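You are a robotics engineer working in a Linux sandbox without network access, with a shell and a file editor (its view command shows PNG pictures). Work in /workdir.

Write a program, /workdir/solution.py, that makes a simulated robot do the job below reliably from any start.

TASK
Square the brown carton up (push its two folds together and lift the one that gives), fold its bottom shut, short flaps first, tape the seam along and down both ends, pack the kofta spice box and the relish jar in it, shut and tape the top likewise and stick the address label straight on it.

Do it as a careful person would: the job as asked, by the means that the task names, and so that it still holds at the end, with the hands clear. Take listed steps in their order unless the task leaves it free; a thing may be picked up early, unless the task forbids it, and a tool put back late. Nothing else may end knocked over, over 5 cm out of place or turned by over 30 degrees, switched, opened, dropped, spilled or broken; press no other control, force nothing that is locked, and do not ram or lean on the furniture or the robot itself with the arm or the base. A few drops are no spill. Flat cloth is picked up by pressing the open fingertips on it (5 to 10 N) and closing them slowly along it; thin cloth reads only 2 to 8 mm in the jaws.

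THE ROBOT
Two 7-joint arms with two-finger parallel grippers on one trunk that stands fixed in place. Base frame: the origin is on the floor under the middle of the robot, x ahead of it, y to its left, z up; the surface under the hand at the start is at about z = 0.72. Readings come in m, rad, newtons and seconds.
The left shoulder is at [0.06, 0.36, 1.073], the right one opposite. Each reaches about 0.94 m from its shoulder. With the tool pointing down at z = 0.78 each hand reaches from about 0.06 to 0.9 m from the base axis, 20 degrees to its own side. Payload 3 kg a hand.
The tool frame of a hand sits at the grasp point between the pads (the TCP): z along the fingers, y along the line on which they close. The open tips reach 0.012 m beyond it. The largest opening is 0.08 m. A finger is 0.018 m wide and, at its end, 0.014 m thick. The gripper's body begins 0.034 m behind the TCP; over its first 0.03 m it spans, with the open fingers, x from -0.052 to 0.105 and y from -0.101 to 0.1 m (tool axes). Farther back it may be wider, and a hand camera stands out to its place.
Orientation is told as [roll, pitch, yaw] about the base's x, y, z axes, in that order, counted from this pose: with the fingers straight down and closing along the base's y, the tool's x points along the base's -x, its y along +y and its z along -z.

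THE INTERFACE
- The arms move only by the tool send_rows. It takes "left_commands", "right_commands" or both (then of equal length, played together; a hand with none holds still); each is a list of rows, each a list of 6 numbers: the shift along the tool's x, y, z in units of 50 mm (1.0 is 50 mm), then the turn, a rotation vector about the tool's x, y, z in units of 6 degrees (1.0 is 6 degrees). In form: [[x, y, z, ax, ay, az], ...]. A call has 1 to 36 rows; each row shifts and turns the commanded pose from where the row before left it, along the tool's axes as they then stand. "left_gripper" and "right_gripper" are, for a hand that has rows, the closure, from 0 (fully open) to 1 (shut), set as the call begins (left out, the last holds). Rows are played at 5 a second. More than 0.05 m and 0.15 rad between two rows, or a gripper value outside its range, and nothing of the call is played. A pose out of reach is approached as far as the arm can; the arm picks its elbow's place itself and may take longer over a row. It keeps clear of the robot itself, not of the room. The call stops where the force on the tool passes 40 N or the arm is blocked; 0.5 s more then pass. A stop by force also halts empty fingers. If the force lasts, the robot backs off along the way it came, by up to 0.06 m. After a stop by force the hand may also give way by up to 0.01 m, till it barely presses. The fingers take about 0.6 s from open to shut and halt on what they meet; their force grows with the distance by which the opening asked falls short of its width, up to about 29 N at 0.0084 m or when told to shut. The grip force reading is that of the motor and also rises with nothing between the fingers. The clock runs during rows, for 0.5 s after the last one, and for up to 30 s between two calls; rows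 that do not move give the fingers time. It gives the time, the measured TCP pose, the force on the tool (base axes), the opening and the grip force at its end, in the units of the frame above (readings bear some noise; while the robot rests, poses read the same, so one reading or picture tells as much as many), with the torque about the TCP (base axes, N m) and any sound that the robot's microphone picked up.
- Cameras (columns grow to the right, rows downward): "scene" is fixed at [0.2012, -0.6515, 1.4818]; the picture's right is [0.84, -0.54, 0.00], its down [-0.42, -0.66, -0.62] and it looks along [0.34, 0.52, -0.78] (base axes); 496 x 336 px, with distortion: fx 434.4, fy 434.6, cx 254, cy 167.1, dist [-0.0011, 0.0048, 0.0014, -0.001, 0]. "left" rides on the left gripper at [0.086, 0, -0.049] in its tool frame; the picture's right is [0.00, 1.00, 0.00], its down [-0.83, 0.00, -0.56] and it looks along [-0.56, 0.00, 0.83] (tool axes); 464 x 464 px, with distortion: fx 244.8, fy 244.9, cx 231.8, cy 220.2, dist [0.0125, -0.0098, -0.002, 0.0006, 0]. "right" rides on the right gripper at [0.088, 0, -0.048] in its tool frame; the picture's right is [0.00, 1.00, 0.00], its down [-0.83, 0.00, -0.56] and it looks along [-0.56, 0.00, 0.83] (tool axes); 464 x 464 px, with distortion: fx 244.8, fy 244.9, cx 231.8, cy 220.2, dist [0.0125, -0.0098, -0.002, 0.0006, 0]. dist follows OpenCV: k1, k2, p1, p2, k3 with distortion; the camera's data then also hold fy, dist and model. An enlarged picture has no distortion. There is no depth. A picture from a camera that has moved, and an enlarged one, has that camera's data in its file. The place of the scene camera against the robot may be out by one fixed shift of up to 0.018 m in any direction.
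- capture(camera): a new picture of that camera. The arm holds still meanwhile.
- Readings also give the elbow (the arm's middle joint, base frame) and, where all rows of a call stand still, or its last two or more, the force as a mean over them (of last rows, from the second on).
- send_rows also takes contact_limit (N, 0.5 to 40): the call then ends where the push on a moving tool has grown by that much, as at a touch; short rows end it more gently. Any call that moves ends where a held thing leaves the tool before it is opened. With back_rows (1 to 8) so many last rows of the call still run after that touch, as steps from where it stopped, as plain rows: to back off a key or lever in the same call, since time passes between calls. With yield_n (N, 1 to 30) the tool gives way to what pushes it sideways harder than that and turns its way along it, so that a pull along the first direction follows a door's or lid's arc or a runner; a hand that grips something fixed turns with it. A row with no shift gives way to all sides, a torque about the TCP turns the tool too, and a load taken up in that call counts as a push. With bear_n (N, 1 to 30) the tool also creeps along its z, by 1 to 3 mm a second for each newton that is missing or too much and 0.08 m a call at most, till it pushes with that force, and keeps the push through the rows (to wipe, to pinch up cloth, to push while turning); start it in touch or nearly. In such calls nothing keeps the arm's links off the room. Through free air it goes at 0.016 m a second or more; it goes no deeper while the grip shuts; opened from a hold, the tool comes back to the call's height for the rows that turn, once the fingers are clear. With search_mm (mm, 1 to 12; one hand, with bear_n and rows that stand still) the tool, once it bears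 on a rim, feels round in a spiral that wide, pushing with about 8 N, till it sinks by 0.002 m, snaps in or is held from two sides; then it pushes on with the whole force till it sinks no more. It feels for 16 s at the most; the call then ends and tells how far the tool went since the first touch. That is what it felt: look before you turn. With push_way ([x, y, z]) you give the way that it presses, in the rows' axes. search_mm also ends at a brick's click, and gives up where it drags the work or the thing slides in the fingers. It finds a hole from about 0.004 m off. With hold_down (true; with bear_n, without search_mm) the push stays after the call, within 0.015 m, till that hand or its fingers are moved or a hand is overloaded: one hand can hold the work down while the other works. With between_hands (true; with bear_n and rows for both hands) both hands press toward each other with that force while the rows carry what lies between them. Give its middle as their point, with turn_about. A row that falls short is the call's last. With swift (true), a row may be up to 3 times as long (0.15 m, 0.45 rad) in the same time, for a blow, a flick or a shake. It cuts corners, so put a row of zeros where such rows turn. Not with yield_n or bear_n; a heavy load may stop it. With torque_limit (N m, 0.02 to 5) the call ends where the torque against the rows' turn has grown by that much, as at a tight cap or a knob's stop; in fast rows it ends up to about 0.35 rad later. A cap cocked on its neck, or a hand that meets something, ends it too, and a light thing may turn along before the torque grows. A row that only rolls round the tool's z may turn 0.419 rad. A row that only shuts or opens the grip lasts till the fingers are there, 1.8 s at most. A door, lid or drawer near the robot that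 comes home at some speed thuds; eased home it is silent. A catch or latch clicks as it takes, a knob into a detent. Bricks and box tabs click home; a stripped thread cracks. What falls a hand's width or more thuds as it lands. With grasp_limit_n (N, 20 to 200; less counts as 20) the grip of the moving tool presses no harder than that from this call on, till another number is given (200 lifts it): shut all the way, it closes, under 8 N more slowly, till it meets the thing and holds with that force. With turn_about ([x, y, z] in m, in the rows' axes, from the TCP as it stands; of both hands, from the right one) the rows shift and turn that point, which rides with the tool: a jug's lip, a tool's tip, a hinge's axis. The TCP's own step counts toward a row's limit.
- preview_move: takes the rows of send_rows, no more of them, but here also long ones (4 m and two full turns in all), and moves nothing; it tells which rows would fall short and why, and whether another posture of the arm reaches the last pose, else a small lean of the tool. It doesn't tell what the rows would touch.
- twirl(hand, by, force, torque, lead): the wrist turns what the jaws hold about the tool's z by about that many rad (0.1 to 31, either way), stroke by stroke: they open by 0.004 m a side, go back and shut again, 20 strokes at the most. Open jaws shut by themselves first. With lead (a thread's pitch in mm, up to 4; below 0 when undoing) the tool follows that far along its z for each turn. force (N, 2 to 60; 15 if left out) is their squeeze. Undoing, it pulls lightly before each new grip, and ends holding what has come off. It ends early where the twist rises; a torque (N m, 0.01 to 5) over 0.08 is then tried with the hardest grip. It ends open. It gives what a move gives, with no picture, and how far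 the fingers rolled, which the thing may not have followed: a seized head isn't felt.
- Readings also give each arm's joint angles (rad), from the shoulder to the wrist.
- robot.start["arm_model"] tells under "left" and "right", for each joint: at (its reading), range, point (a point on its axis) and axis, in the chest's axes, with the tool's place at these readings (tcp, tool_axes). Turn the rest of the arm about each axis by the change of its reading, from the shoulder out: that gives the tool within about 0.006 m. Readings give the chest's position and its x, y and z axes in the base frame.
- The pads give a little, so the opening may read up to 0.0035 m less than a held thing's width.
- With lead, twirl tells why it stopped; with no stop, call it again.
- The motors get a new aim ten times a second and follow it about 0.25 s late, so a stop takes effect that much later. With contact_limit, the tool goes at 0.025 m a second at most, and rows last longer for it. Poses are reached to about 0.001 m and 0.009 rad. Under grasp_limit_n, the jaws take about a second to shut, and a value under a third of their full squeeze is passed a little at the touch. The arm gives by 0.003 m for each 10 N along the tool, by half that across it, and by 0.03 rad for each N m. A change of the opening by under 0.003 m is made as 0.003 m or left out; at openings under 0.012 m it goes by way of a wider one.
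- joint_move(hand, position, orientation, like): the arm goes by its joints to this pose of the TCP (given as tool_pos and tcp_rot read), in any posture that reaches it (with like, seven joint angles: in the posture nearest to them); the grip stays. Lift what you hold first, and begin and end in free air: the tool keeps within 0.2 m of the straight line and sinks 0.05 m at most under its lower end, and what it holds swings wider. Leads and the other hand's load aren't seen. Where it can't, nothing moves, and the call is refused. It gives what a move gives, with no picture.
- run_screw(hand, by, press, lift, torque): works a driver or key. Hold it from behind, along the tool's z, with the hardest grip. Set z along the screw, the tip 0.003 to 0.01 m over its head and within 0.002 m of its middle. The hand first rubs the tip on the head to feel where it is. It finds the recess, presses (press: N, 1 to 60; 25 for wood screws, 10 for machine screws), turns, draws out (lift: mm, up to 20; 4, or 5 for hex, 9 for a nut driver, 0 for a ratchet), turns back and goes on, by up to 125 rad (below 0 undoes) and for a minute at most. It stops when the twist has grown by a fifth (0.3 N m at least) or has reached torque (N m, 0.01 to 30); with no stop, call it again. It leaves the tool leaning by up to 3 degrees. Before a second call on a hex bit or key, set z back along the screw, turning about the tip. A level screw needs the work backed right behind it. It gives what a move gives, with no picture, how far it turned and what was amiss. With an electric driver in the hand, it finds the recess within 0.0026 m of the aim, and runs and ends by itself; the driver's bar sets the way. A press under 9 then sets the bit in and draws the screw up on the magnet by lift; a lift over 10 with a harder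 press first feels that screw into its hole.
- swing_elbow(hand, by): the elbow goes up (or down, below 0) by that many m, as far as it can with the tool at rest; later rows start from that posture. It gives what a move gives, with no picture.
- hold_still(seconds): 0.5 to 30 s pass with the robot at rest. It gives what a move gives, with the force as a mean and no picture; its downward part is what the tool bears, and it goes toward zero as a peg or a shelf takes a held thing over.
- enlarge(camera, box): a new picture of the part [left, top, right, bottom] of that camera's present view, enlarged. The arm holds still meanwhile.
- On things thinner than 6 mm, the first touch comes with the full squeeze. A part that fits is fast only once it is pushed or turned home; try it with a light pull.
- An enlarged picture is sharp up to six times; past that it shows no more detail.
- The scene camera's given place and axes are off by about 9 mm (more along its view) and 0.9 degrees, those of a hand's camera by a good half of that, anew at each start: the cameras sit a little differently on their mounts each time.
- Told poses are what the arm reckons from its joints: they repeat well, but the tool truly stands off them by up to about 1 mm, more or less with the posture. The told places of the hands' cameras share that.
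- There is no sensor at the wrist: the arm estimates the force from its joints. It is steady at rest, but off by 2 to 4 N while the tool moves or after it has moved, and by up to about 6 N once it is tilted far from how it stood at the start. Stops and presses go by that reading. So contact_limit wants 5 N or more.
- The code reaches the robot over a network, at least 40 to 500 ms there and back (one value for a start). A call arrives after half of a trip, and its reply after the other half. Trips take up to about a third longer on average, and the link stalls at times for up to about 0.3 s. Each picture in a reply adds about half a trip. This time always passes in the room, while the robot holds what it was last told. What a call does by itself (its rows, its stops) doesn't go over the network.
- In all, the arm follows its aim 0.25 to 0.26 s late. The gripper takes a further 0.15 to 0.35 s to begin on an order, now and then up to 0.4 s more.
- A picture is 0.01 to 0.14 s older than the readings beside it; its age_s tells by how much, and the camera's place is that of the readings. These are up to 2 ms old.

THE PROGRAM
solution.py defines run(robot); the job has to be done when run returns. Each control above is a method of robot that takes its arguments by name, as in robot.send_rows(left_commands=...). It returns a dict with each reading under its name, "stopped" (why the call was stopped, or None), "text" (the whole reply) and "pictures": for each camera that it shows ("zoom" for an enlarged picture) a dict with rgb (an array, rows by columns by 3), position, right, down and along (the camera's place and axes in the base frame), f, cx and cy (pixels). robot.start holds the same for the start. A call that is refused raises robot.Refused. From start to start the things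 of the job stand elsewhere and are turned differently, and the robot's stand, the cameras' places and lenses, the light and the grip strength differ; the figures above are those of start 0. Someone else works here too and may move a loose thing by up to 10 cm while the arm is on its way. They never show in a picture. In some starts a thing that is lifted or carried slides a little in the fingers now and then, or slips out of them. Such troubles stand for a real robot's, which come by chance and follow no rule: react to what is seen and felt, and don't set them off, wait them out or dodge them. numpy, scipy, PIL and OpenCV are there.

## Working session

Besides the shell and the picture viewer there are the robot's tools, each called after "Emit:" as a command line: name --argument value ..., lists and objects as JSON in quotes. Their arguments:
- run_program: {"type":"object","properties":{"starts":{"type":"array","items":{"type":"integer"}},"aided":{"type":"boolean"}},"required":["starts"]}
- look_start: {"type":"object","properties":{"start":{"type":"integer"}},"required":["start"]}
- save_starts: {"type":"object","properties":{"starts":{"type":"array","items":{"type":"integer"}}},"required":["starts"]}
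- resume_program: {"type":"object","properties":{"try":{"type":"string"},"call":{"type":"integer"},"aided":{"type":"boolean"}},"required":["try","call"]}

Start 0 reads:
time: 0.0
left_tool_pos: [0.5079, 0.1523, 1.0496]
left_tcp_rot: [0.0, 0.0, 0.0]
left_wrist_force: [0.0, 0.0, 0.0]
left_torque: [0.0, 0.0, 0.0]
left_width: 0.08
left_finger_force: 0.0
left_joint angles: [0.339, -0.136, 0.093, 2.285, 0.016, 0.993, 0.422]
left_elbow: [0.0939, 0.34, 1.3971]
right_tool_pos: [0.4685, -0.2107, 0.9924]
right_tcp_rot: [0.0, 0.002, 0.0]
right_wrist_force: [0.0, 0.0, 0.0]
right_torque: [0.0, 0.0, 0.0]
right_width: 0.08
right_finger_force: 0.0
right_joint angles: [0.199, -0.23, 0.152, 2.545, 0.047, 0.827, 0.316]
right_elbow: [0.0651, -0.3459, 1.3988]
chest position: [-0.0, -0.0001, 1.0731]
chest axes: [[1.0, 0.0, 0.0], [0.0, 1.0, 0.0], [0.0, 0.0, 1.0]]
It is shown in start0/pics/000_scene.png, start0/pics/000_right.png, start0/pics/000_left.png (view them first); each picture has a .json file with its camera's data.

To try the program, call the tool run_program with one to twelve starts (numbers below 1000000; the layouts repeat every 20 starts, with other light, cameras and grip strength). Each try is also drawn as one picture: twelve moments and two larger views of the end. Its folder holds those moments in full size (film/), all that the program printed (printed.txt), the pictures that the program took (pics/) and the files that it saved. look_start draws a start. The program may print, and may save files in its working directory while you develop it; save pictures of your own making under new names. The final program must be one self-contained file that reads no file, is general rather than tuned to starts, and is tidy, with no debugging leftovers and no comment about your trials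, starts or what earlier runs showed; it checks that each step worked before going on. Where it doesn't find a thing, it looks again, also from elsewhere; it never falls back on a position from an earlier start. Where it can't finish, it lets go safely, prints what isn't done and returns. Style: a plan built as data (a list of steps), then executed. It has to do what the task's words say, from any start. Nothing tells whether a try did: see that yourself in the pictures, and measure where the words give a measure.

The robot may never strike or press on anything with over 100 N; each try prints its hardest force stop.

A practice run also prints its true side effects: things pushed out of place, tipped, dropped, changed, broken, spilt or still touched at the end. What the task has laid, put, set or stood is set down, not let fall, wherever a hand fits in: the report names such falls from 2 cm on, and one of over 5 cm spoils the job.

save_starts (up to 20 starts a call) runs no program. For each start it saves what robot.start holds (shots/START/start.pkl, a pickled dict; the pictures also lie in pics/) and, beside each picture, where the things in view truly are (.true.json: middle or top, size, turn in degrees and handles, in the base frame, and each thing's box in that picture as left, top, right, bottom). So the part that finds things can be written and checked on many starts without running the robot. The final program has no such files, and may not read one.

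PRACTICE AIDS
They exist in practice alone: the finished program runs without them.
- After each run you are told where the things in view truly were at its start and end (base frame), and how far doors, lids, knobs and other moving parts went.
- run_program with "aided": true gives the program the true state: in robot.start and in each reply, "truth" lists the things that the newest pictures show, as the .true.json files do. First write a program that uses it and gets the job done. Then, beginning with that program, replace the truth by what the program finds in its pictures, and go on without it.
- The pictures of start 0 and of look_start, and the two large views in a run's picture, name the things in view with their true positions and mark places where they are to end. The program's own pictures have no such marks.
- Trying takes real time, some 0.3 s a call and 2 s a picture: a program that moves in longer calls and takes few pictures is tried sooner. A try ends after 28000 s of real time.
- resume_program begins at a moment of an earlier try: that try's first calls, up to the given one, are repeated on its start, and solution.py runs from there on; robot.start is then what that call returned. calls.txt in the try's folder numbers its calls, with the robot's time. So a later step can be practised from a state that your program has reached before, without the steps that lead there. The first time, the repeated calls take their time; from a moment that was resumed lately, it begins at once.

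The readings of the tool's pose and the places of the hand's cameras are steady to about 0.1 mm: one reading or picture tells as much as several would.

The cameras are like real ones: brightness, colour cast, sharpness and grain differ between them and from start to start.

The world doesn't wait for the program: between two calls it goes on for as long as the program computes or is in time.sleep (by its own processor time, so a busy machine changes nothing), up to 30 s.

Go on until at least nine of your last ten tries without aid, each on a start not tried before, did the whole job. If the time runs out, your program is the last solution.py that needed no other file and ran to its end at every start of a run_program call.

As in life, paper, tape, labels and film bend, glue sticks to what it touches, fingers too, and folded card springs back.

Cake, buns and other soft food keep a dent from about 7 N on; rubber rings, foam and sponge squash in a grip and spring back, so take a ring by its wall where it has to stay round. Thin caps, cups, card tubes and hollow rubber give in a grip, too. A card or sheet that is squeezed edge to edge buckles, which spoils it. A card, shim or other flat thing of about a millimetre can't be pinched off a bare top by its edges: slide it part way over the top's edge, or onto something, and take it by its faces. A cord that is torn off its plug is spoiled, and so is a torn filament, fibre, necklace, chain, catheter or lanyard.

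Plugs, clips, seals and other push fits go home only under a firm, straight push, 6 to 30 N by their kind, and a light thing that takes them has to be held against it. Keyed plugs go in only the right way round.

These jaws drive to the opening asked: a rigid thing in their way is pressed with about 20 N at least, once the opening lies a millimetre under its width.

```bash
cd /workdir; ls -laR . | head -50; cat start0/pics/*.json; nproc; free -g; python3 -V
```

```text
.:
total 16
drwxr-xr-x  4 agent agent 4096 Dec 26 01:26 .
drwxr-xr-x 22 root  root  4096 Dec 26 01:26 ..
drwxr-xr-x  2 agent agent 4096 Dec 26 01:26 pics
drwxr-xr-x  3 agent agent 4096 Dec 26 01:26 start0

./pics:
total 8
drwxr-xr-x 2 agent agent 4096 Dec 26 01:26 .
drwxr-xr-x 4 agent agent 4096 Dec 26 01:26 ..

./start0:
total 12
drwxr-xr-x 3 agent agent 4096 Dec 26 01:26 .
drwxr-xr-x 4 agent agent 4096 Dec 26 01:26 ..
drwxr-xr-x 2 agent agent 4096 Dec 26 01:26 pics

./start0/pics:
total 864
drwxr-xr-x 2 agent agent   4096 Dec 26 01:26 .
drwxr-xr-x 3 agent agent   4096 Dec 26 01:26 ..
-rw-r--r-- 1 agent agent    270 Jan  1  1970 000_left.json
-rw-r--r-- 1 agent agent 304158 Jan  1  1970 000_left.png
-rw-r--r-- 1 agent agent    275 Jan  1  1970 000_right.json
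-rw-r--r-- 1 agent agent 256005 Jan  1  1970 000_right.png
-rw-r--r-- 1 agent agent    277 Jan  1  1970 000_scene.json
-rw-r--r-- 1 agent agent 298150 Jan  1  1970 000_scene.png
{"position": [0.4217, 0.1535, 1.0981], "right": [0.0014, 1.0, -0.0], "down": [0.8264, -0.0011, 0.563], "along": [0.563, -0.0007, -0.8264], "f": 244.8, "cx": 231.8, "cy": 220.2, "fy": 244.9, "dist": [0.0125, -0.0098, -0.002, 0.0006, 0], "model": "radial", "age_s": 0.032}{"position": [0.3807, -0.2096, 1.0391], "right": [0.0014, 1.0, 0.0003], "down": [0.8271, -0.0013, 0.5621], "along": [0.5621, -0.0006, -0.8271], "f": 244.8, "cx": 231.8, "cy": 220.2, "fy": 244.9, "dist": [0.0125, -0.0098, -0.002, 0.0006, 0], "model": "radial", "age_s": 0.022}{"position": [0.2012, -0.6515, 1.4818], "right": [0.8402, -0.5423, 0.0], "down": [-0.4237, -0.6564, -0.6242], "along": [0.3385, 0.5245, -0.7812], "f": 434.4, "cx": 254.0, "cy": 167.1, "fy": 434.6, "dist": [-0.0011, 0.0048, 0.0014, -0.001, 0], "model": "radial", "age_s": 0.096}2
               total        used        free      shared  buff/cache   available
Mem:               3           0           3           0           0           3
Swap:              0           0           0
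Python 3.13.15
```

View /workdir/start0/pics/000_scene.png

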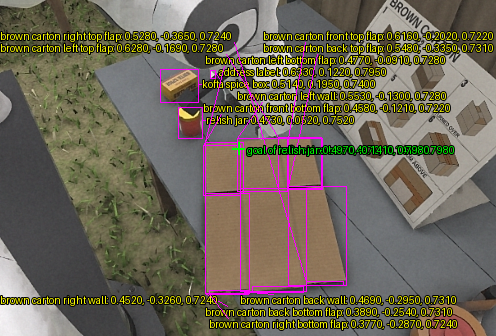

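View /workdir/start0/pics/000_right.png

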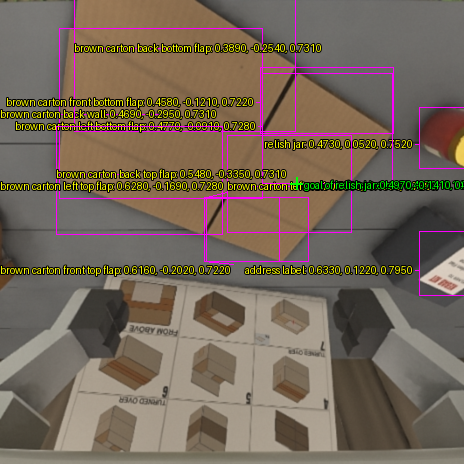

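View /workdir/start0/pics/000_left.png

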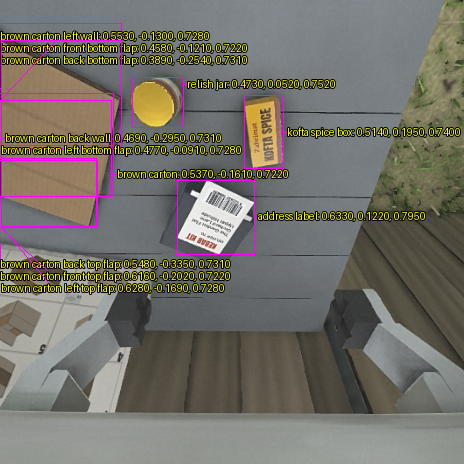

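Emit:
save_starts --starts '[0,1,2,3,4,5,6,7,8,9,10,11,12,13,14,15,16,17,18,19]'

```text
shots/0: start.pkl, pics/000_scene.true.json, pics/000_right.true.json, pics/000_left.true.json
shots/1: start.pkl, pics/000_scene.true.json, pics/000_right.true.json, pics/000_left.true.json
shots/2: start.pkl, pics/000_scene.true.json, pics/000_right.true.json, pics/000_left.true.json
shots/3: start.pkl, pics/000_scene.true.json, pics/000_right.true.json, pics/000_left.true.json
shots/4: start.pkl, pics/000_scene.true.json, pics/000_right.true.json, pics/000_left.true.json
shots/5: start.pkl, pics/000_scene.true.json, pics/000_right.true.json, pics/000_left.true.json
shots/6: start.pkl, pics/000_scene.true.json, pics/000_right.true.json, pics/000_left.true.json
shots/7: start.pkl, pics/000_scene.true.json, pics/000_right.true.json, pics/000_left.true.json
shots/8: start.pkl, pics/000_scene.true.json, pics/000_right.true.json, pics/000_left.true.json
shots/9: start.pkl, pics/000_scene.true.json, pics/000_right.true.json, pics/000_left.true.json
shots/10: start.pkl, pics/000_scene.true.json, pics/000_right.true.json, pics/000_left.true.json
shots/11: start.pkl, pics/000_scene.true.json, pics/000_right.true.json, pics/000_left.true.json
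shots/12: start.pkl, pics/000_scene.true.json, pics/000_right.true.json, pics/000_left.true.json
shots/13: start.pkl, pics/000_scene.true.json, pics/000_right.true.json, pics/000_left.true.json
shots/14: start.pkl, pics/000_scene.true.json, pics/000_right.true.json, pics/000_left.true.json
shots/15: start.pkl, pics/000_scene.true.json, pics/000_right.true.json, pics/000_left.true.json
shots/16: start.pkl, pics/000_scene.true.json, pics/000_right.true.json, pics/000_left.true.json
shots/17: start.pkl, pics/000_scene.true.json, pics/000_right.true.json, pics/000_left.true.json
shots/18: start.pkl, pics/000_scene.true.json, pics/000_right.true.json, pics/000_left.true.json
shots/19: start.pkl, pics/000_scene.true.json, pics/000_right.true.json, pics/000_left.true.json
```

```bash
cd /workdir; ls -la shots/0 shots/0/pics; cat shots/0/pics/000_scene.true.json; python3 -c "
import pickle
d=pickle.load(open('shots/0/start.pkl','rb'))
for k,v in d.items():
    if k=='pictures':
        for c,p in v.items(): print(c,{a:(b if a!='rgb' else b.shape) for a,b in p.items()})
    else: print(k,':',v)
"; pip list 2>/dev/null
```

```text
shots/0:
total 1768
drwxr-xr-x  3 agent agent    4096 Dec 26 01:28 .
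drwxr-xr-x 22 agent agent    4096 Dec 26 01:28 ..
drwxr-xr-x  2 agent agent    4096 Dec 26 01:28 pics
-rw-r--r--  1 agent agent 1796687 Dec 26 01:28 start.pkl

shots/0/pics:
total 840
drwxr-xr-x 2 agent agent   4096 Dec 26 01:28 .
drwxr-xr-x 3 agent agent   4096 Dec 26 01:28 ..
-rw-r--r-- 1 agent agent    270 Jan  1  1970 000_left.json
-rw-r--r-- 1 agent agent 291371 Jan  1  1970 000_left.png
-rw-r--r-- 1 agent agent   3444 Jan  1  1970 000_left.true.json
-rw-r--r-- 1 agent agent    275 Jan  1  1970 000_right.json
-rw-r--r-- 1 agent agent 242519 Jan  1  1970 000_right.png
-rw-r--r-- 1 agent agent   3401 Jan  1  1970 000_right.true.json
-rw-r--r-- 1 agent agent    277 Jan  1  1970 000_scene.json
-rw-r--r-- 1 agent agent 284683 Jan  1  1970 000_scene.png
-rw-r--r-- 1 agent agent   3520 Jan  1  1970 000_scene.true.json
{"time_s": 0.0, "things": [{"name": "brown carton", "centre": [0.537, -0.161, 0.722], "size": [0.22, 0.101, 0.004], "yaw": -117.0, "tilt": 0, "foot_top_z": [0.72, 0.723]}, {"name": "kofta spice box", "centre": [0.514, 0.195, 0.74], "size": [0.085, 0.045, 0.04], "yaw": -170.0, "tilt": 0, "foot_top_z": [0.72, 0.76], "box": [160, 69, 198, 102]}, {"name": "brown carton inside", "top": [0.497, -0.141, 0.798], "size": [0.208, 0.138], "yaw": -117.0}, {"name": "relish jar", "centre": [0.473, 0.052, 0.752], "size": [0.052, 0.052, 0.064], "yaw": 155.0, "tilt": 0, "foot_top_z": [0.72, 0.784], "box": [178, 107, 202, 138]}, {"name": "address label", "centre": [0.633, 0.122, 0.795], "size": [0.076, 0.114, 0.0], "yaw": -118.0, "tilt": 0, "foot_top_z": [0.794, 0.796], "box": [210, 70, 215, 78]}, {"name": "brown carton back wall", "centre": [0.469, -0.295, 0.731], "moves": "turns", "axis": [-0.89, 0.46, 0.0], "pivot": [0.418, -0.393, 0.729], "now": 178.0, "shut_open": [90.0,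 0.0], "box": [240, 188, 306, 291]}, {"name": "brown carton back bottom flap", "centre": [0.389, -0.254, 0.731], "handles": [[0.347, -0.272, 0.731]], "moves": "turns", "axis": [-0.46, -0.89, 0.0], "pivot": [0.423, -0.272, 0.731], "now": 0.0, "shut_open": [90.0, 0.0], "box": [205, 193, 249, 293]}, {"name": "brown carton front bottom flap", "centre": [0.458, -0.121, 0.722], "handles": [[0.448, -0.076, 0.722]], "moves": "turns", "axis": [0.46, 0.89, 0.0], "pivot": [0.492, -0.138, 0.722], "now": 0.0, "shut_open": [90.0, 0.0], "box": [203, 145, 240, 195]}, {"name": "brown carton left wall", "centre": [0.553, -0.13, 0.728], "moves": "turns", "axis": [-0.89, 0.46, 0.0], "pivot": [0.519, -0.197, 0.729], "now": 2.0, "shut_open": [90.0, 0.0], "box": [237, 138, 287, 191]}, {"name": "brown carton left bottom flap", "centre": [0.477, -0.091, 0.728], "handles": [[0.44, -0.099, 0.729]], "moves": "turns", "axis": [-0.46, -0.89, 0.03], "pivot": [0.511, -0.109, 0.728], "now": 0.0, "shut_open": [90.0, 0.0], "box": [205, 142, 243, 193]}, {"name": "brown carton right wall", "centre": [0.452, -0.326, 0.724], "moves": "turns", "axis": [-0.89, 0.46, 0.0], "pivot": [0.487, -0.259, 0.723], "now": 2.0, "shut_open": [90.0, 0.0], "box": [252, 286, 303, 292]}, {"name": "brown carton right bottom flap", "centre": [0.377, -0.287, 0.724], "handles": [[0.361, -0.252, 0.724]], "moves": "turns", "axis": [0.46, 0.89, -0.03], "pivot": [0.411, -0.305, 0.724], "now": -0.0, "shut_open": [90.0, 0.0], "box": [209, 290, 248, 294]}, {"name": "brown carton back top flap", "centre": [0.548, -0.335, 0.731], "handles": [[0.574, -0.349, 0.731]], "moves": "turns", "axis": [0.46, 0.89, 0.0], "pivot": [0.514, -0.318, 0.731], "now": 0.0, "shut_open": [90.0, 0.0], "box": [288, 186, 346, 285]}, {"name": "brown carton front top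 flap", "centre": [0.616, -0.202, 0.722], "handles": [[0.642, -0.215, 0.722]], "moves": "turns", "axis": [-0.46, -0.89, 0.0], "pivot": [0.582, -0.184, 0.722], "now": 0.0, "shut_open": [90.0, 0.0], "box": [288, 138, 322, 189]}, {"name": "brown carton left top flap", "centre": [0.628, -0.169, 0.728], "handles": [[0.655, -0.182, 0.728]], "moves": "turns", "axis": [0.46, 0.89, -0.03], "pivot": [0.594, -0.151, 0.728], "now": 0.0, "shut_open": [90.0, 0.0], "box": [278, 137, 321, 188]}, {"name": "brown carton right top flap", "centre": [0.528, -0.365, 0.724], "handles": [[0.555, -0.378, 0.724]], "moves": "turns", "axis": [-0.46, -0.89, 0.03], "pivot": [0.494, -0.347, 0.724], "now": -0.0, "shut_open": [90.0, 0.0], "box": [306, 281, 343, 285]}]}stopped : None
text : time: 0.0
left_tool_pos: [0.5079, 0.1523, 1.0496]
left_tcp_rot: [0.0, 0.0, 0.0]
left_wrist_force: [0.0, 0.0, 0.0]
left_torque: [0.0, 0.0, 0.0]
left_width: 0.08
left_finger_force: 0.0
left_joint angles: [0.339, -0.136, 0.093, 2.285, 0.016, 0.993, 0.422]
left_elbow: [0.0939, 0.34, 1.3971]
right_tool_pos: [0.4685, -0.2107, 0.9924]
right_tcp_rot: [0.0, 0.002, 0.0]
right_wrist_force: [0.0, 0.0, 0.0]
right_torque: [0.0, 0.0, 0.0]
right_width: 0.08
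right_finger_force: 0.0
right_joint angles: [0.199, -0.23, 0.152, 2.545, 0.047, 0.827, 0.316]
right_elbow: [0.0651, -0.3459, 1.3988]
chest position: [-0.0, -0.0001, 1.0731]
chest axes: [[1.0, 0.0, 0.0], [0.0, 1.0, 0.0], [0.0, 0.0, 1.0]]
time : 0.0
left_tool_pos : [0.5079, 0.1523, 1.0496]
left_tcp_rot : [0.0, 0.0, 0.0]
left_wrist_force : [0.0, 0.0, 0.0]
left_torque : [0.0, 0.0, 0.0]
left_width : 0.08
left_finger_force : 0.0
left_joint angles : [0.339, -0.136, 0.093, 2.285, 0.016, 0.993, 0.422]
left_elbow : [0.0939, 0.34, 1.3971]
right_tool_pos : [0.4685, -0.2107, 0.9924]
right_tcp_rot : [0.0, 0.002, 0.0]
right_wrist_force : [0.0, 0.0, 0.0]
right_torque : [0.0, 0.0, 0.0]
right_width : 0.08
right_finger_force : 0.0
right_joint angles : [0.199, -0.23, 0.152, 2.545, 0.047, 0.827, 0.316]
right_elbow : [0.0651, -0.3459, 1.3988]
chest position : [-0.0, -0.0001, 1.0731]
chest axes : [[1.0, 0.0, 0.0], [0.0, 1.0, 0.0], [0.0, 0.0, 1.0]]
scene {'position': array([ 0.2012, -0.6515,  1.4818]), 'right': array([ 0.8402, -0.5423,  0.    ]), 'down': array([-0.4237, -0.6564, -0.6242]), 'along': array([ 0.3385,  0.5245, -0.7812]), 'f': 434.4, 'cx': 254.0, 'cy': 167.1, 'fy': 434.6, 'dist': array([-0.0011,  0.0048,  0.0014, -0.001 ,  0.    ]), 'model': 'radial', 'age_s': 0.096, 'rgb': (336, 496, 3)}
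right {'position': array([ 0.3807, -0.2096,  1.0391]), 'right': array([1.4e-03, 1.0e+00, 3.0e-04]), 'down': array([ 0.8271, -0.0013,  0.5621]), 'along': array([ 5.621e-01, -6.000e-04, -8.271e-01]), 'f': 244.8, 'cx': 231.8, 'cy': 220.2, 'fy': 244.9, 'dist': array([ 0.0125, -0.0098, -0.002 ,  0.0006,  0.    ]), 'model': 'radial', 'age_s': 0.022, 'rgb': (464, 464, 3)}
left {'position': array([0.4217, 0.1535, 1.0981]), 'right': array([ 0.0014,  1.    , -0.    ]), 'down': array([ 0.8264, -0.0011,  0.563 ]), 'along': array([ 5.630e-01, -7.000e-04, -8.264e-01]), 'f': 244.8, 'cx': 231.8, 'cy': 220.2, 'fy': 244.9, 'dist': array([ 0.0125, -0.0098, -0.002 ,  0.0006,  0.    ]), 'model': 'radial', 'age_s': 0.032, 'rgb': (464, 464, 3)}
arm_model : {'left': {'at': [0.33824, -0.13596, 0.09338, 2.28446, 0.01501, 0.99257, 0.42237], 'range': [[-2.86234, 2.86234], [-1.72788, 1.72788], [-2.86234, 2.86234], [0.10472, 3.03687], [-2.86234, 2.86234], [-0.57596, 3.12414], [-3.64774, 2.07694]], 'point': [[0.06, 0.36, 0.0], [0.06, 0.36, 0.0], [0.0196, 0.3742, 0.3131], [0.0938, 0.34, 0.3242], [0.4277, 0.1885, 0.1835], [0.4277, 0.1885, 0.1835], [0.508, 0.1524, 0.0765]], 'axis': [[0.0, 0.0, -1.0], [0.3318, 0.9433, 0.0], [0.1279, -0.045, -0.9908], [0.4175, 0.9086, 0.0126], [-0.7638, 0.3434, 0.5465], [0.4101, 0.9121, 0.0001], [-0.0001, 0.0, 1.0]], 'slides': [False, False, False, False, False, False, False], 'tcp': [0.508, 0.1524, -0.0235], 'tool_axes': [[-1.0, 0.0001, -0.0001], [0.0001, 1.0, 0.0], [0.0001, 0.0, -1.0]]}, 'right': {'at': [0.19914, -0.23021, 0.15167, 2.54434, 0.04747, 0.82659, 0.31521], 'range': [[-2.86234, 2.86234], [-1.72788, 1.72788], [-2.86234, 2.86234], [0.10472, 3.03687], [-2.86234, 2.86234], [-0.57596, 3.12414], [-3.64774, 2.07694]], 'point': [[0.06, -0.36, 0.0], [0.06, -0.36, 0.0],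 [-0.0107, -0.3743, 0.3077], [0.0647, -0.3463, 0.3263], [0.385, -0.2379, 0.1264], [0.385, -0.2379, 0.1264], [0.4685, -0.2107, 0.0193]], 'axis': [[0.0, 0.0, 1.0], [-0.1978, 0.9802, 0.0], [-0.2237, -0.0451, 0.9736], [-0.3396, 0.9399, -0.0345], [0.6988, 0.2276, -0.6782], [-0.3094, 0.9509, 0.0004], [-0.0012, 0.0, -1.0]], 'slides': [False, False, False, False, False, False, False], 'tcp': [0.4684, -0.2107, -0.0807], 'tool_axes': [[-1.0, 0.0005, 0.0012], [0.0005, 1.0, 0.0], [-0.0012, 0.0, -1.0]]}}
```

```bash
cd /workdir; python3 -c "
from PIL import Image
import numpy as np
for part in range(2):
    ims=[Image.open(f'shots/{s}/pics/000_scene.png') for s in range(part*10,part*10+10)]
    W=Image.new('RGB',(496*3,336*4))
    for i,im in enumerate(ims): W.paste(im,((i%3)*496,(i//3)*336))
    W.save(f'm{part}.png')
"; python3 -c "
import json
for s in range(20):
    seen={}
    for c in ['scene','left','right']:
        for t in json.load(open(f'/workdir/shots/{s}/pics/000_{c}.true.json'))['things']:
            seen[t['name']]=t
    print(s)
    for n,t in seen.items():
        if 'moves' in t: continue
        print('   ',n,t.get('centre',t.get('top')),t.get('size'),t.get('yaw'),t.get('tilt'),t.get('foot_top_z'))
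"
```

```text
0
    brown carton [0.537, -0.161, 0.722] [0.22, 0.101, 0.004] -117.0 0 [0.72, 0.723]
    kofta spice box [0.514, 0.195, 0.74] [0.085, 0.045, 0.04] -170.0 0 [0.72, 0.76]
    brown carton inside [0.497, -0.141, 0.798] [0.208, 0.138] -117.0 None None
    relish jar [0.473, 0.052, 0.752] [0.052, 0.052, 0.064] 155.0 0 [0.72, 0.784]
    address label [0.633, 0.122, 0.795] [0.076, 0.114, 0.0] -118.0 0 [0.794, 0.796]
1
    brown carton [0.55, -0.175, 0.722] [0.22, 0.101, 0.004] -90.0 0 [0.72, 0.723]
    kofta spice box [0.508, 0.16, 0.74] [0.085, 0.045, 0.04] 68.0 0 [0.72, 0.76]
    brown carton inside [0.505, -0.175, 0.798] [0.208, 0.138] -90.0 None None
    relish jar [0.414, 0.169, 0.752] [0.052, 0.052, 0.064] 52.0 0 [0.72, 0.784]
    address label [0.645, 0.08, 0.795] [0.076, 0.114, 0.0] -90.0 0 [0.794, 0.796]
    label feeder [0.671, 0.08, 0.757] [0.12, 0.118, 0.075] -90.0 0 [0.72, 0.795]
    leaflet [0.899, -0.25, 0.853] [0.42, 0.193, 0.265] -90.0 0 [0.72, 0.985]
2
    brown carton [0.513, -0.157, 0.722] [0.22, 0.101, 0.004] -107.0 0 [0.72, 0.723]
    kofta spice box [0.416, 0.185, 0.74] [0.085, 0.045, 0.04] -137.0 0 [0.72, 0.76]
    brown carton inside [0.47, -0.145, 0.798] [0.208, 0.138] -107.0 None None
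    relish jar [0.461, 0.05, 0.752] [0.052, 0.052, 0.064] -33.0 0 [0.72, 0.784]
    address label [0.609, 0.102, 0.795] [0.076, 0.114, 0.0] -112.0 0 [0.794, 0.796]
    label feeder [0.634, 0.093, 0.757] [0.12, 0.118, 0.075] -112.0 0 [0.72, 0.795]
    leaflet [0.842, -0.198, 0.853] [0.42, 0.193, 0.265] -91.0 0 [0.72, 0.985]
3
    brown carton [0.559, -0.137, 0.722] [0.22, 0.101, 0.004] -120.0 0 [0.72, 0.723]
    kofta spice box [0.331, 0.099, 0.74] [0.085, 0.045, 0.04] -86.0 0 [0.72, 0.76]
    brown carton inside [0.521, -0.114, 0.798] [0.208, 0.138] -120.0 None None
    relish jar [0.464, 0.093, 0.752] [0.052, 0.052, 0.064] 173.0 0 [0.72, 0.784]
    address label [0.595, 0.13, 0.795] [0.076, 0.114, 0.0] -90.0 0 [0.794, 0.796]
    label feeder [0.621, 0.13, 0.757] [0.12, 0.118, 0.075] -90.0 0 [0.72, 0.795]
    red tape gun [0.464, -0.556, 0.749] [0.307, 0.125, 0.058] 10.0 0 [0.72, 0.778]
4
    brown carton [0.493, -0.256, 0.722] [0.22, 0.101, 0.004] -70.0 0 [0.72, 0.723]
    kofta spice box [0.499, 0.092, 0.74] [0.085, 0.045, 0.04] 28.0 0 [0.72, 0.76]
    brown carton inside [0.451, -0.271, 0.798] [0.208, 0.138] -70.0 None None
    relish jar [0.503, -0.029, 0.752] [0.052, 0.052, 0.064] -13.0 0 [0.72, 0.784]
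    address label [0.654, 0.001, 0.795] [0.076, 0.114, 0.0] -65.0 0 [0.794, 0.796]
    label feeder [0.678, 0.012, 0.757] [0.12, 0.118, 0.075] -65.0 0 [0.72, 0.795]
    red tape gun [0.518, -0.606, 0.749] [0.307, 0.125, 0.058] 13.0 0 [0.72, 0.778]
5
    brown carton [0.518, -0.052, 0.722] [0.22, 0.101, 0.004] -110.0 0 [0.72, 0.723]
    kofta spice box [0.519, 0.266, 0.74] [0.085, 0.045, 0.04] -146.0 0 [0.72, 0.76]
    brown carton inside [0.476, -0.037, 0.798] [0.208, 0.138] -110.0 None None
    relish jar [0.537, 0.155, 0.752] [0.052, 0.052, 0.064] 51.0 0 [0.72, 0.784]
    address label [0.677, 0.128, 0.795] [0.076, 0.114, 0.0] -95.0 0 [0.794, 0.796]
    leaflet [0.893, -0.073, 0.853] [0.42, 0.193, 0.265] -89.0 0 [0.72, 0.985]
    label feeder [0.702, 0.126, 0.757] [0.12, 0.118, 0.075] -95.0 0 [0.72, 0.795]
6
    brown carton [0.6, -0.125, 0.722] [0.22, 0.101, 0.004] -90.0 0 [0.72, 0.723]
    kofta spice box [0.475, 0.192, 0.74] [0.085, 0.045, 0.04] 3.0 0 [0.72, 0.76]
    brown carton inside [0.555, -0.125, 0.798] [0.208, 0.138] -90.0 None None
    relish jar [0.496, 0.027, 0.752] [0.052, 0.052, 0.064] 95.0 0 [0.72, 0.784]
    address label [0.695, 0.13, 0.795] [0.076, 0.114, 0.0] -90.0 0 [0.794, 0.796]
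    label feeder [0.721, 0.13, 0.757] [0.12, 0.118, 0.075] -90.0 0 [0.72, 0.795]
7
    brown carton [0.489, -0.215, 0.722] [0.22, 0.101, 0.004] -86.0 0 [0.72, 0.723]
    kofta spice box [0.405, 0.08, 0.74] [0.085, 0.045, 0.04] 60.0 0 [0.72, 0.76]
    brown carton inside [0.444, -0.219, 0.798] [0.208, 0.138] -86.0 None None
    relish jar [0.4, -0.021, 0.752] [0.052, 0.052, 0.064] 126.0 0 [0.72, 0.784]
    address label [0.587, -0.024, 0.795] [0.076, 0.114, 0.0] -92.0 0 [0.794, 0.796]
    label feeder [0.613, -0.025, 0.757] [0.12, 0.118, 0.075] -92.0 0 [0.72, 0.795]
8
    brown carton [0.51, -0.131, 0.722] [0.22, 0.101, 0.004] -108.0 0 [0.72, 0.723]
    kofta spice box [0.389, 0.166, 0.74] [0.085, 0.045, 0.04] -67.0 0 [0.72, 0.76]
    brown carton inside [0.467, -0.117, 0.798] [0.208, 0.138] -108.0 None None
    relish jar [0.53, 0.296, 0.752] [0.052, 0.052, 0.064] -72.0 0 [0.72, 0.784]
    address label [0.543, 0.103, 0.795] [0.076, 0.114, 0.0] -83.0 0 [0.794, 0.796]
    label feeder [0.569, 0.106, 0.757] [0.12, 0.118, 0.075] -83.0 0 [0.72, 0.795]
    leaflet [0.82, -0.134, 0.853] [0.42, 0.193, 0.265] -88.0 0 [0.72, 0.985]
    red tape gun [0.494, -0.498, 0.749] [0.307, 0.125, 0.058] 8.0 0 [0.72, 0.778]
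9
    brown carton [0.569, -0.215, 0.722] [0.22, 0.101, 0.004] -96.0 0 [0.72, 0.723]
    kofta spice box [0.6, -0.003, 0.74] [0.085, 0.045, 0.04] -99.0 0 [0.72, 0.76]
    brown carton inside [0.525, -0.21, 0.798] [0.208, 0.138] -96.0 None None
    relish jar [0.611, 0.164, 0.752] [0.052, 0.052, 0.064] -70.0 0 [0.72, 0.784]
    address label [0.722, 0.043, 0.795] [0.076, 0.114, 0.0] -79.0 0 [0.794, 0.796]
    label feeder [0.748, 0.047, 0.757] [0.12, 0.118, 0.075] -79.0 0 [0.72, 0.795]
10
    brown carton [0.6, -0.225, 0.722] [0.22, 0.101, 0.004] -90.0 0 [0.72, 0.723]
    kofta spice box [0.516, 0.037, 0.74] [0.085, 0.045, 0.04] -58.0 0 [0.72, 0.76]
    brown carton inside [0.555, -0.225, 0.798] [0.208, 0.138] -90.0 None None
    relish jar [0.597, 0.071, 0.752] [0.052, 0.052, 0.064] 86.0 0 [0.72, 0.784]
    address label [0.695, 0.03, 0.795] [0.076, 0.114, 0.0] -90.0 0 [0.794, 0.796]
    label feeder [0.721, 0.03, 0.757] [0.12, 0.118, 0.075] -90.0 0 [0.72, 0.795]
11
    brown carton [0.405, -0.066, 0.722] [0.22, 0.101, 0.004] -103.0 0 [0.72, 0.723]
    kofta spice box [0.323, 0.306, 0.74] [0.085, 0.045, 0.04] 113.0 0 [0.72, 0.76]
    brown carton inside [0.361, -0.056, 0.798] [0.208, 0.138] -103.0 None None
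    relish jar [0.445, 0.141, 0.752] [0.052, 0.052, 0.064] 89.0 0 [0.72, 0.784]
    address label [0.568, 0.108, 0.795] [0.076, 0.114, 0.0] -96.0 0 [0.794, 0.796]
    leaflet [0.761, -0.238, 0.853] [0.42, 0.193, 0.265] -94.0 0 [0.72, 0.985]
12
    brown carton [0.551, -0.242, 0.722] [0.22, 0.101, 0.004] -95.0 0 [0.72, 0.723]
    kofta spice box [0.523, 0.051, 0.74] [0.085, 0.045, 0.04] -19.0 0 [0.72, 0.76]
    brown carton inside [0.506, -0.238, 0.798] [0.208, 0.138] -95.0 None None
    relish jar [0.74, -0.098, 0.752] [0.052, 0.052, 0.064] -22.0 0 [0.72, 0.784]
    address label [0.738, 0.025, 0.795] [0.076, 0.114, 0.0] -68.0 0 [0.794, 0.796]
    label feeder [0.763, 0.034, 0.757] [0.12, 0.118, 0.075] -68.0 0 [0.72, 0.795]
13
    brown carton [0.494, -0.071, 0.722] [0.22, 0.101, 0.004] -65.0 0 [0.72, 0.723]
    kofta spice box [0.466, 0.274, 0.74] [0.085, 0.045, 0.04] -163.0 0 [0.72, 0.76]
    brown carton inside [0.454, -0.09, 0.798] [0.208, 0.138] -65.0 None None
    relish jar [0.373, 0.12, 0.752] [0.052, 0.052, 0.064] -113.0 0 [0.72, 0.784]
    address label [0.587, 0.148, 0.795] [0.076, 0.114, 0.0] -69.0 0 [0.794, 0.796]
    leaflet [0.845, -0.209, 0.853] [0.42, 0.193, 0.265] -88.0 0 [0.72, 0.985]
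    label feeder [0.611, 0.158, 0.757] [0.12, 0.118, 0.075] -69.0 0 [0.72, 0.795]
    red tape gun [0.542, -0.51, 0.749] [0.307, 0.125, 0.058] 13.0 0 [0.72, 0.778]
14
    brown carton [0.612, -0.225, 0.722] [0.22, 0.101, 0.004] -87.0 0 [0.72, 0.723]
    kofta spice box [0.494, 0.128, 0.74] [0.085, 0.045, 0.04] -80.0 0 [0.72, 0.76]
    brown carton inside [0.568, -0.227, 0.798] [0.208, 0.138] -87.0 None None
    relish jar [0.45, -0.075, 0.752] [0.052, 0.052, 0.064] 142.0 0 [0.72, 0.784]
    address label [0.708, 0.02, 0.795] [0.076, 0.114, 0.0] -109.0 0 [0.794, 0.796]
    leaflet [0.869, -0.417, 0.853] [0.42, 0.193, 0.265] -89.0 0 [0.72, 0.985]
15
    brown carton [0.576, -0.168, 0.722] [0.22, 0.101, 0.004] -93.0 0 [0.72, 0.723]
    kofta spice box [0.606, 0.058, 0.74] [0.085, 0.045, 0.04] -25.0 0 [0.72, 0.76]
    brown carton inside [0.531, -0.166, 0.798] [0.208, 0.138] -93.0 None None
    relish jar [0.47, -0.024, 0.752] [0.052, 0.052, 0.064] -12.0 0 [0.72, 0.784]
    address label [0.758, 0.026, 0.795] [0.076, 0.114, 0.0] -94.0 0 [0.794, 0.796]
    label feeder [0.784, 0.024, 0.757] [0.12, 0.118, 0.075] -94.0 0 [0.72, 0.795]
    red tape gun [0.656, -0.683, 0.749] [0.307, 0.125, 0.058] 28.0 0 [0.72, 0.778]
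    leaflet [0.961, -0.272, 0.853] [0.42, 0.193, 0.265] -87.0 0 [0.72, 0.985]
16
    brown carton [0.588, -0.107, 0.722] [0.22, 0.101, 0.004] -78.0 0 [0.72, 0.723]
    kofta spice box [0.59, 0.289, 0.74] [0.085, 0.045, 0.04] -69.0 0 [0.72, 0.76]
    brown carton inside [0.544, -0.116, 0.798] [0.208, 0.138] -78.0 None None
    relish jar [0.594, 0.116, 0.752] [0.052, 0.052, 0.064] -63.0 0 [0.72, 0.784]
    address label [0.805, 0.134, 0.795] [0.076, 0.114, 0.0] -84.0 0 [0.794, 0.796]
    label feeder [0.831, 0.137, 0.757] [0.12, 0.118, 0.075] -84.0 0 [0.72, 0.795]
    red tape gun [0.703, -0.489, 0.749] [0.307, 0.125, 0.058] 34.0 0 [0.72, 0.778]
17
    brown carton [0.514, -0.128, 0.722] [0.22, 0.101, 0.004] -87.0 0 [0.72, 0.723]
    kofta spice box [0.6, 0.199, 0.74] [0.085, 0.045, 0.04] -64.0 0 [0.72, 0.76]
    brown carton inside [0.469, -0.13, 0.798] [0.208, 0.138] -87.0 None None
    relish jar [0.393, 0.045, 0.752] [0.052, 0.052, 0.064] -58.0 0 [0.72, 0.784]
    address label [0.594, 0.065, 0.795] [0.076, 0.114, 0.0] -88.0 0 [0.794, 0.796]
    red tape gun [0.491, -0.5, 0.749] [0.307, 0.125, 0.058] 10.0 0 [0.72, 0.778]
    label feeder [0.62, 0.066, 0.757] [0.12, 0.118, 0.075] -88.0 0 [0.72, 0.795]
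    leaflet [0.8, -0.184, 0.853] [0.42, 0.193, 0.265] -88.0 0 [0.72, 0.985]
18
    brown carton [0.717, -0.161, 0.722] [0.22, 0.101, 0.004] -90.0 0 [0.72, 0.723]
    kofta spice box [0.486, 0.114, 0.74] [0.085, 0.045, 0.04] 127.0 0 [0.72, 0.76]
    brown carton inside [0.672, -0.16, 0.798] [0.208, 0.138] -90.0 None None
    relish jar [0.521, -0.003, 0.752] [0.052, 0.052, 0.064] -79.0 0 [0.72, 0.784]
    address label [0.659, 0.116, 0.795] [0.076, 0.114, 0.0] -70.0 0 [0.794, 0.796]
    label feeder [0.683, 0.125, 0.757] [0.12, 0.118, 0.075] -70.0 0 [0.72, 0.795]
19
    brown carton [0.569, -0.23, 0.722] [0.22, 0.101, 0.004] -103.0 0 [0.72, 0.723]
    kofta spice box [0.466, 0.147, 0.74] [0.085, 0.045, 0.04] -28.0 0 [0.72, 0.76]
    brown carton inside [0.526, -0.22, 0.798] [0.208, 0.138] -103.0 None None
    relish jar [0.437, -0.008, 0.752] [0.052, 0.052, 0.064] -149.0 0 [0.72, 0.784]
    address label [0.642, 0.093, 0.795] [0.076, 0.114, 0.0] -83.0 0 [0.794, 0.796]
    label feeder [0.668, 0.096, 0.757] [0.12, 0.118, 0.075] -83.0 0 [0.72, 0.795]
```

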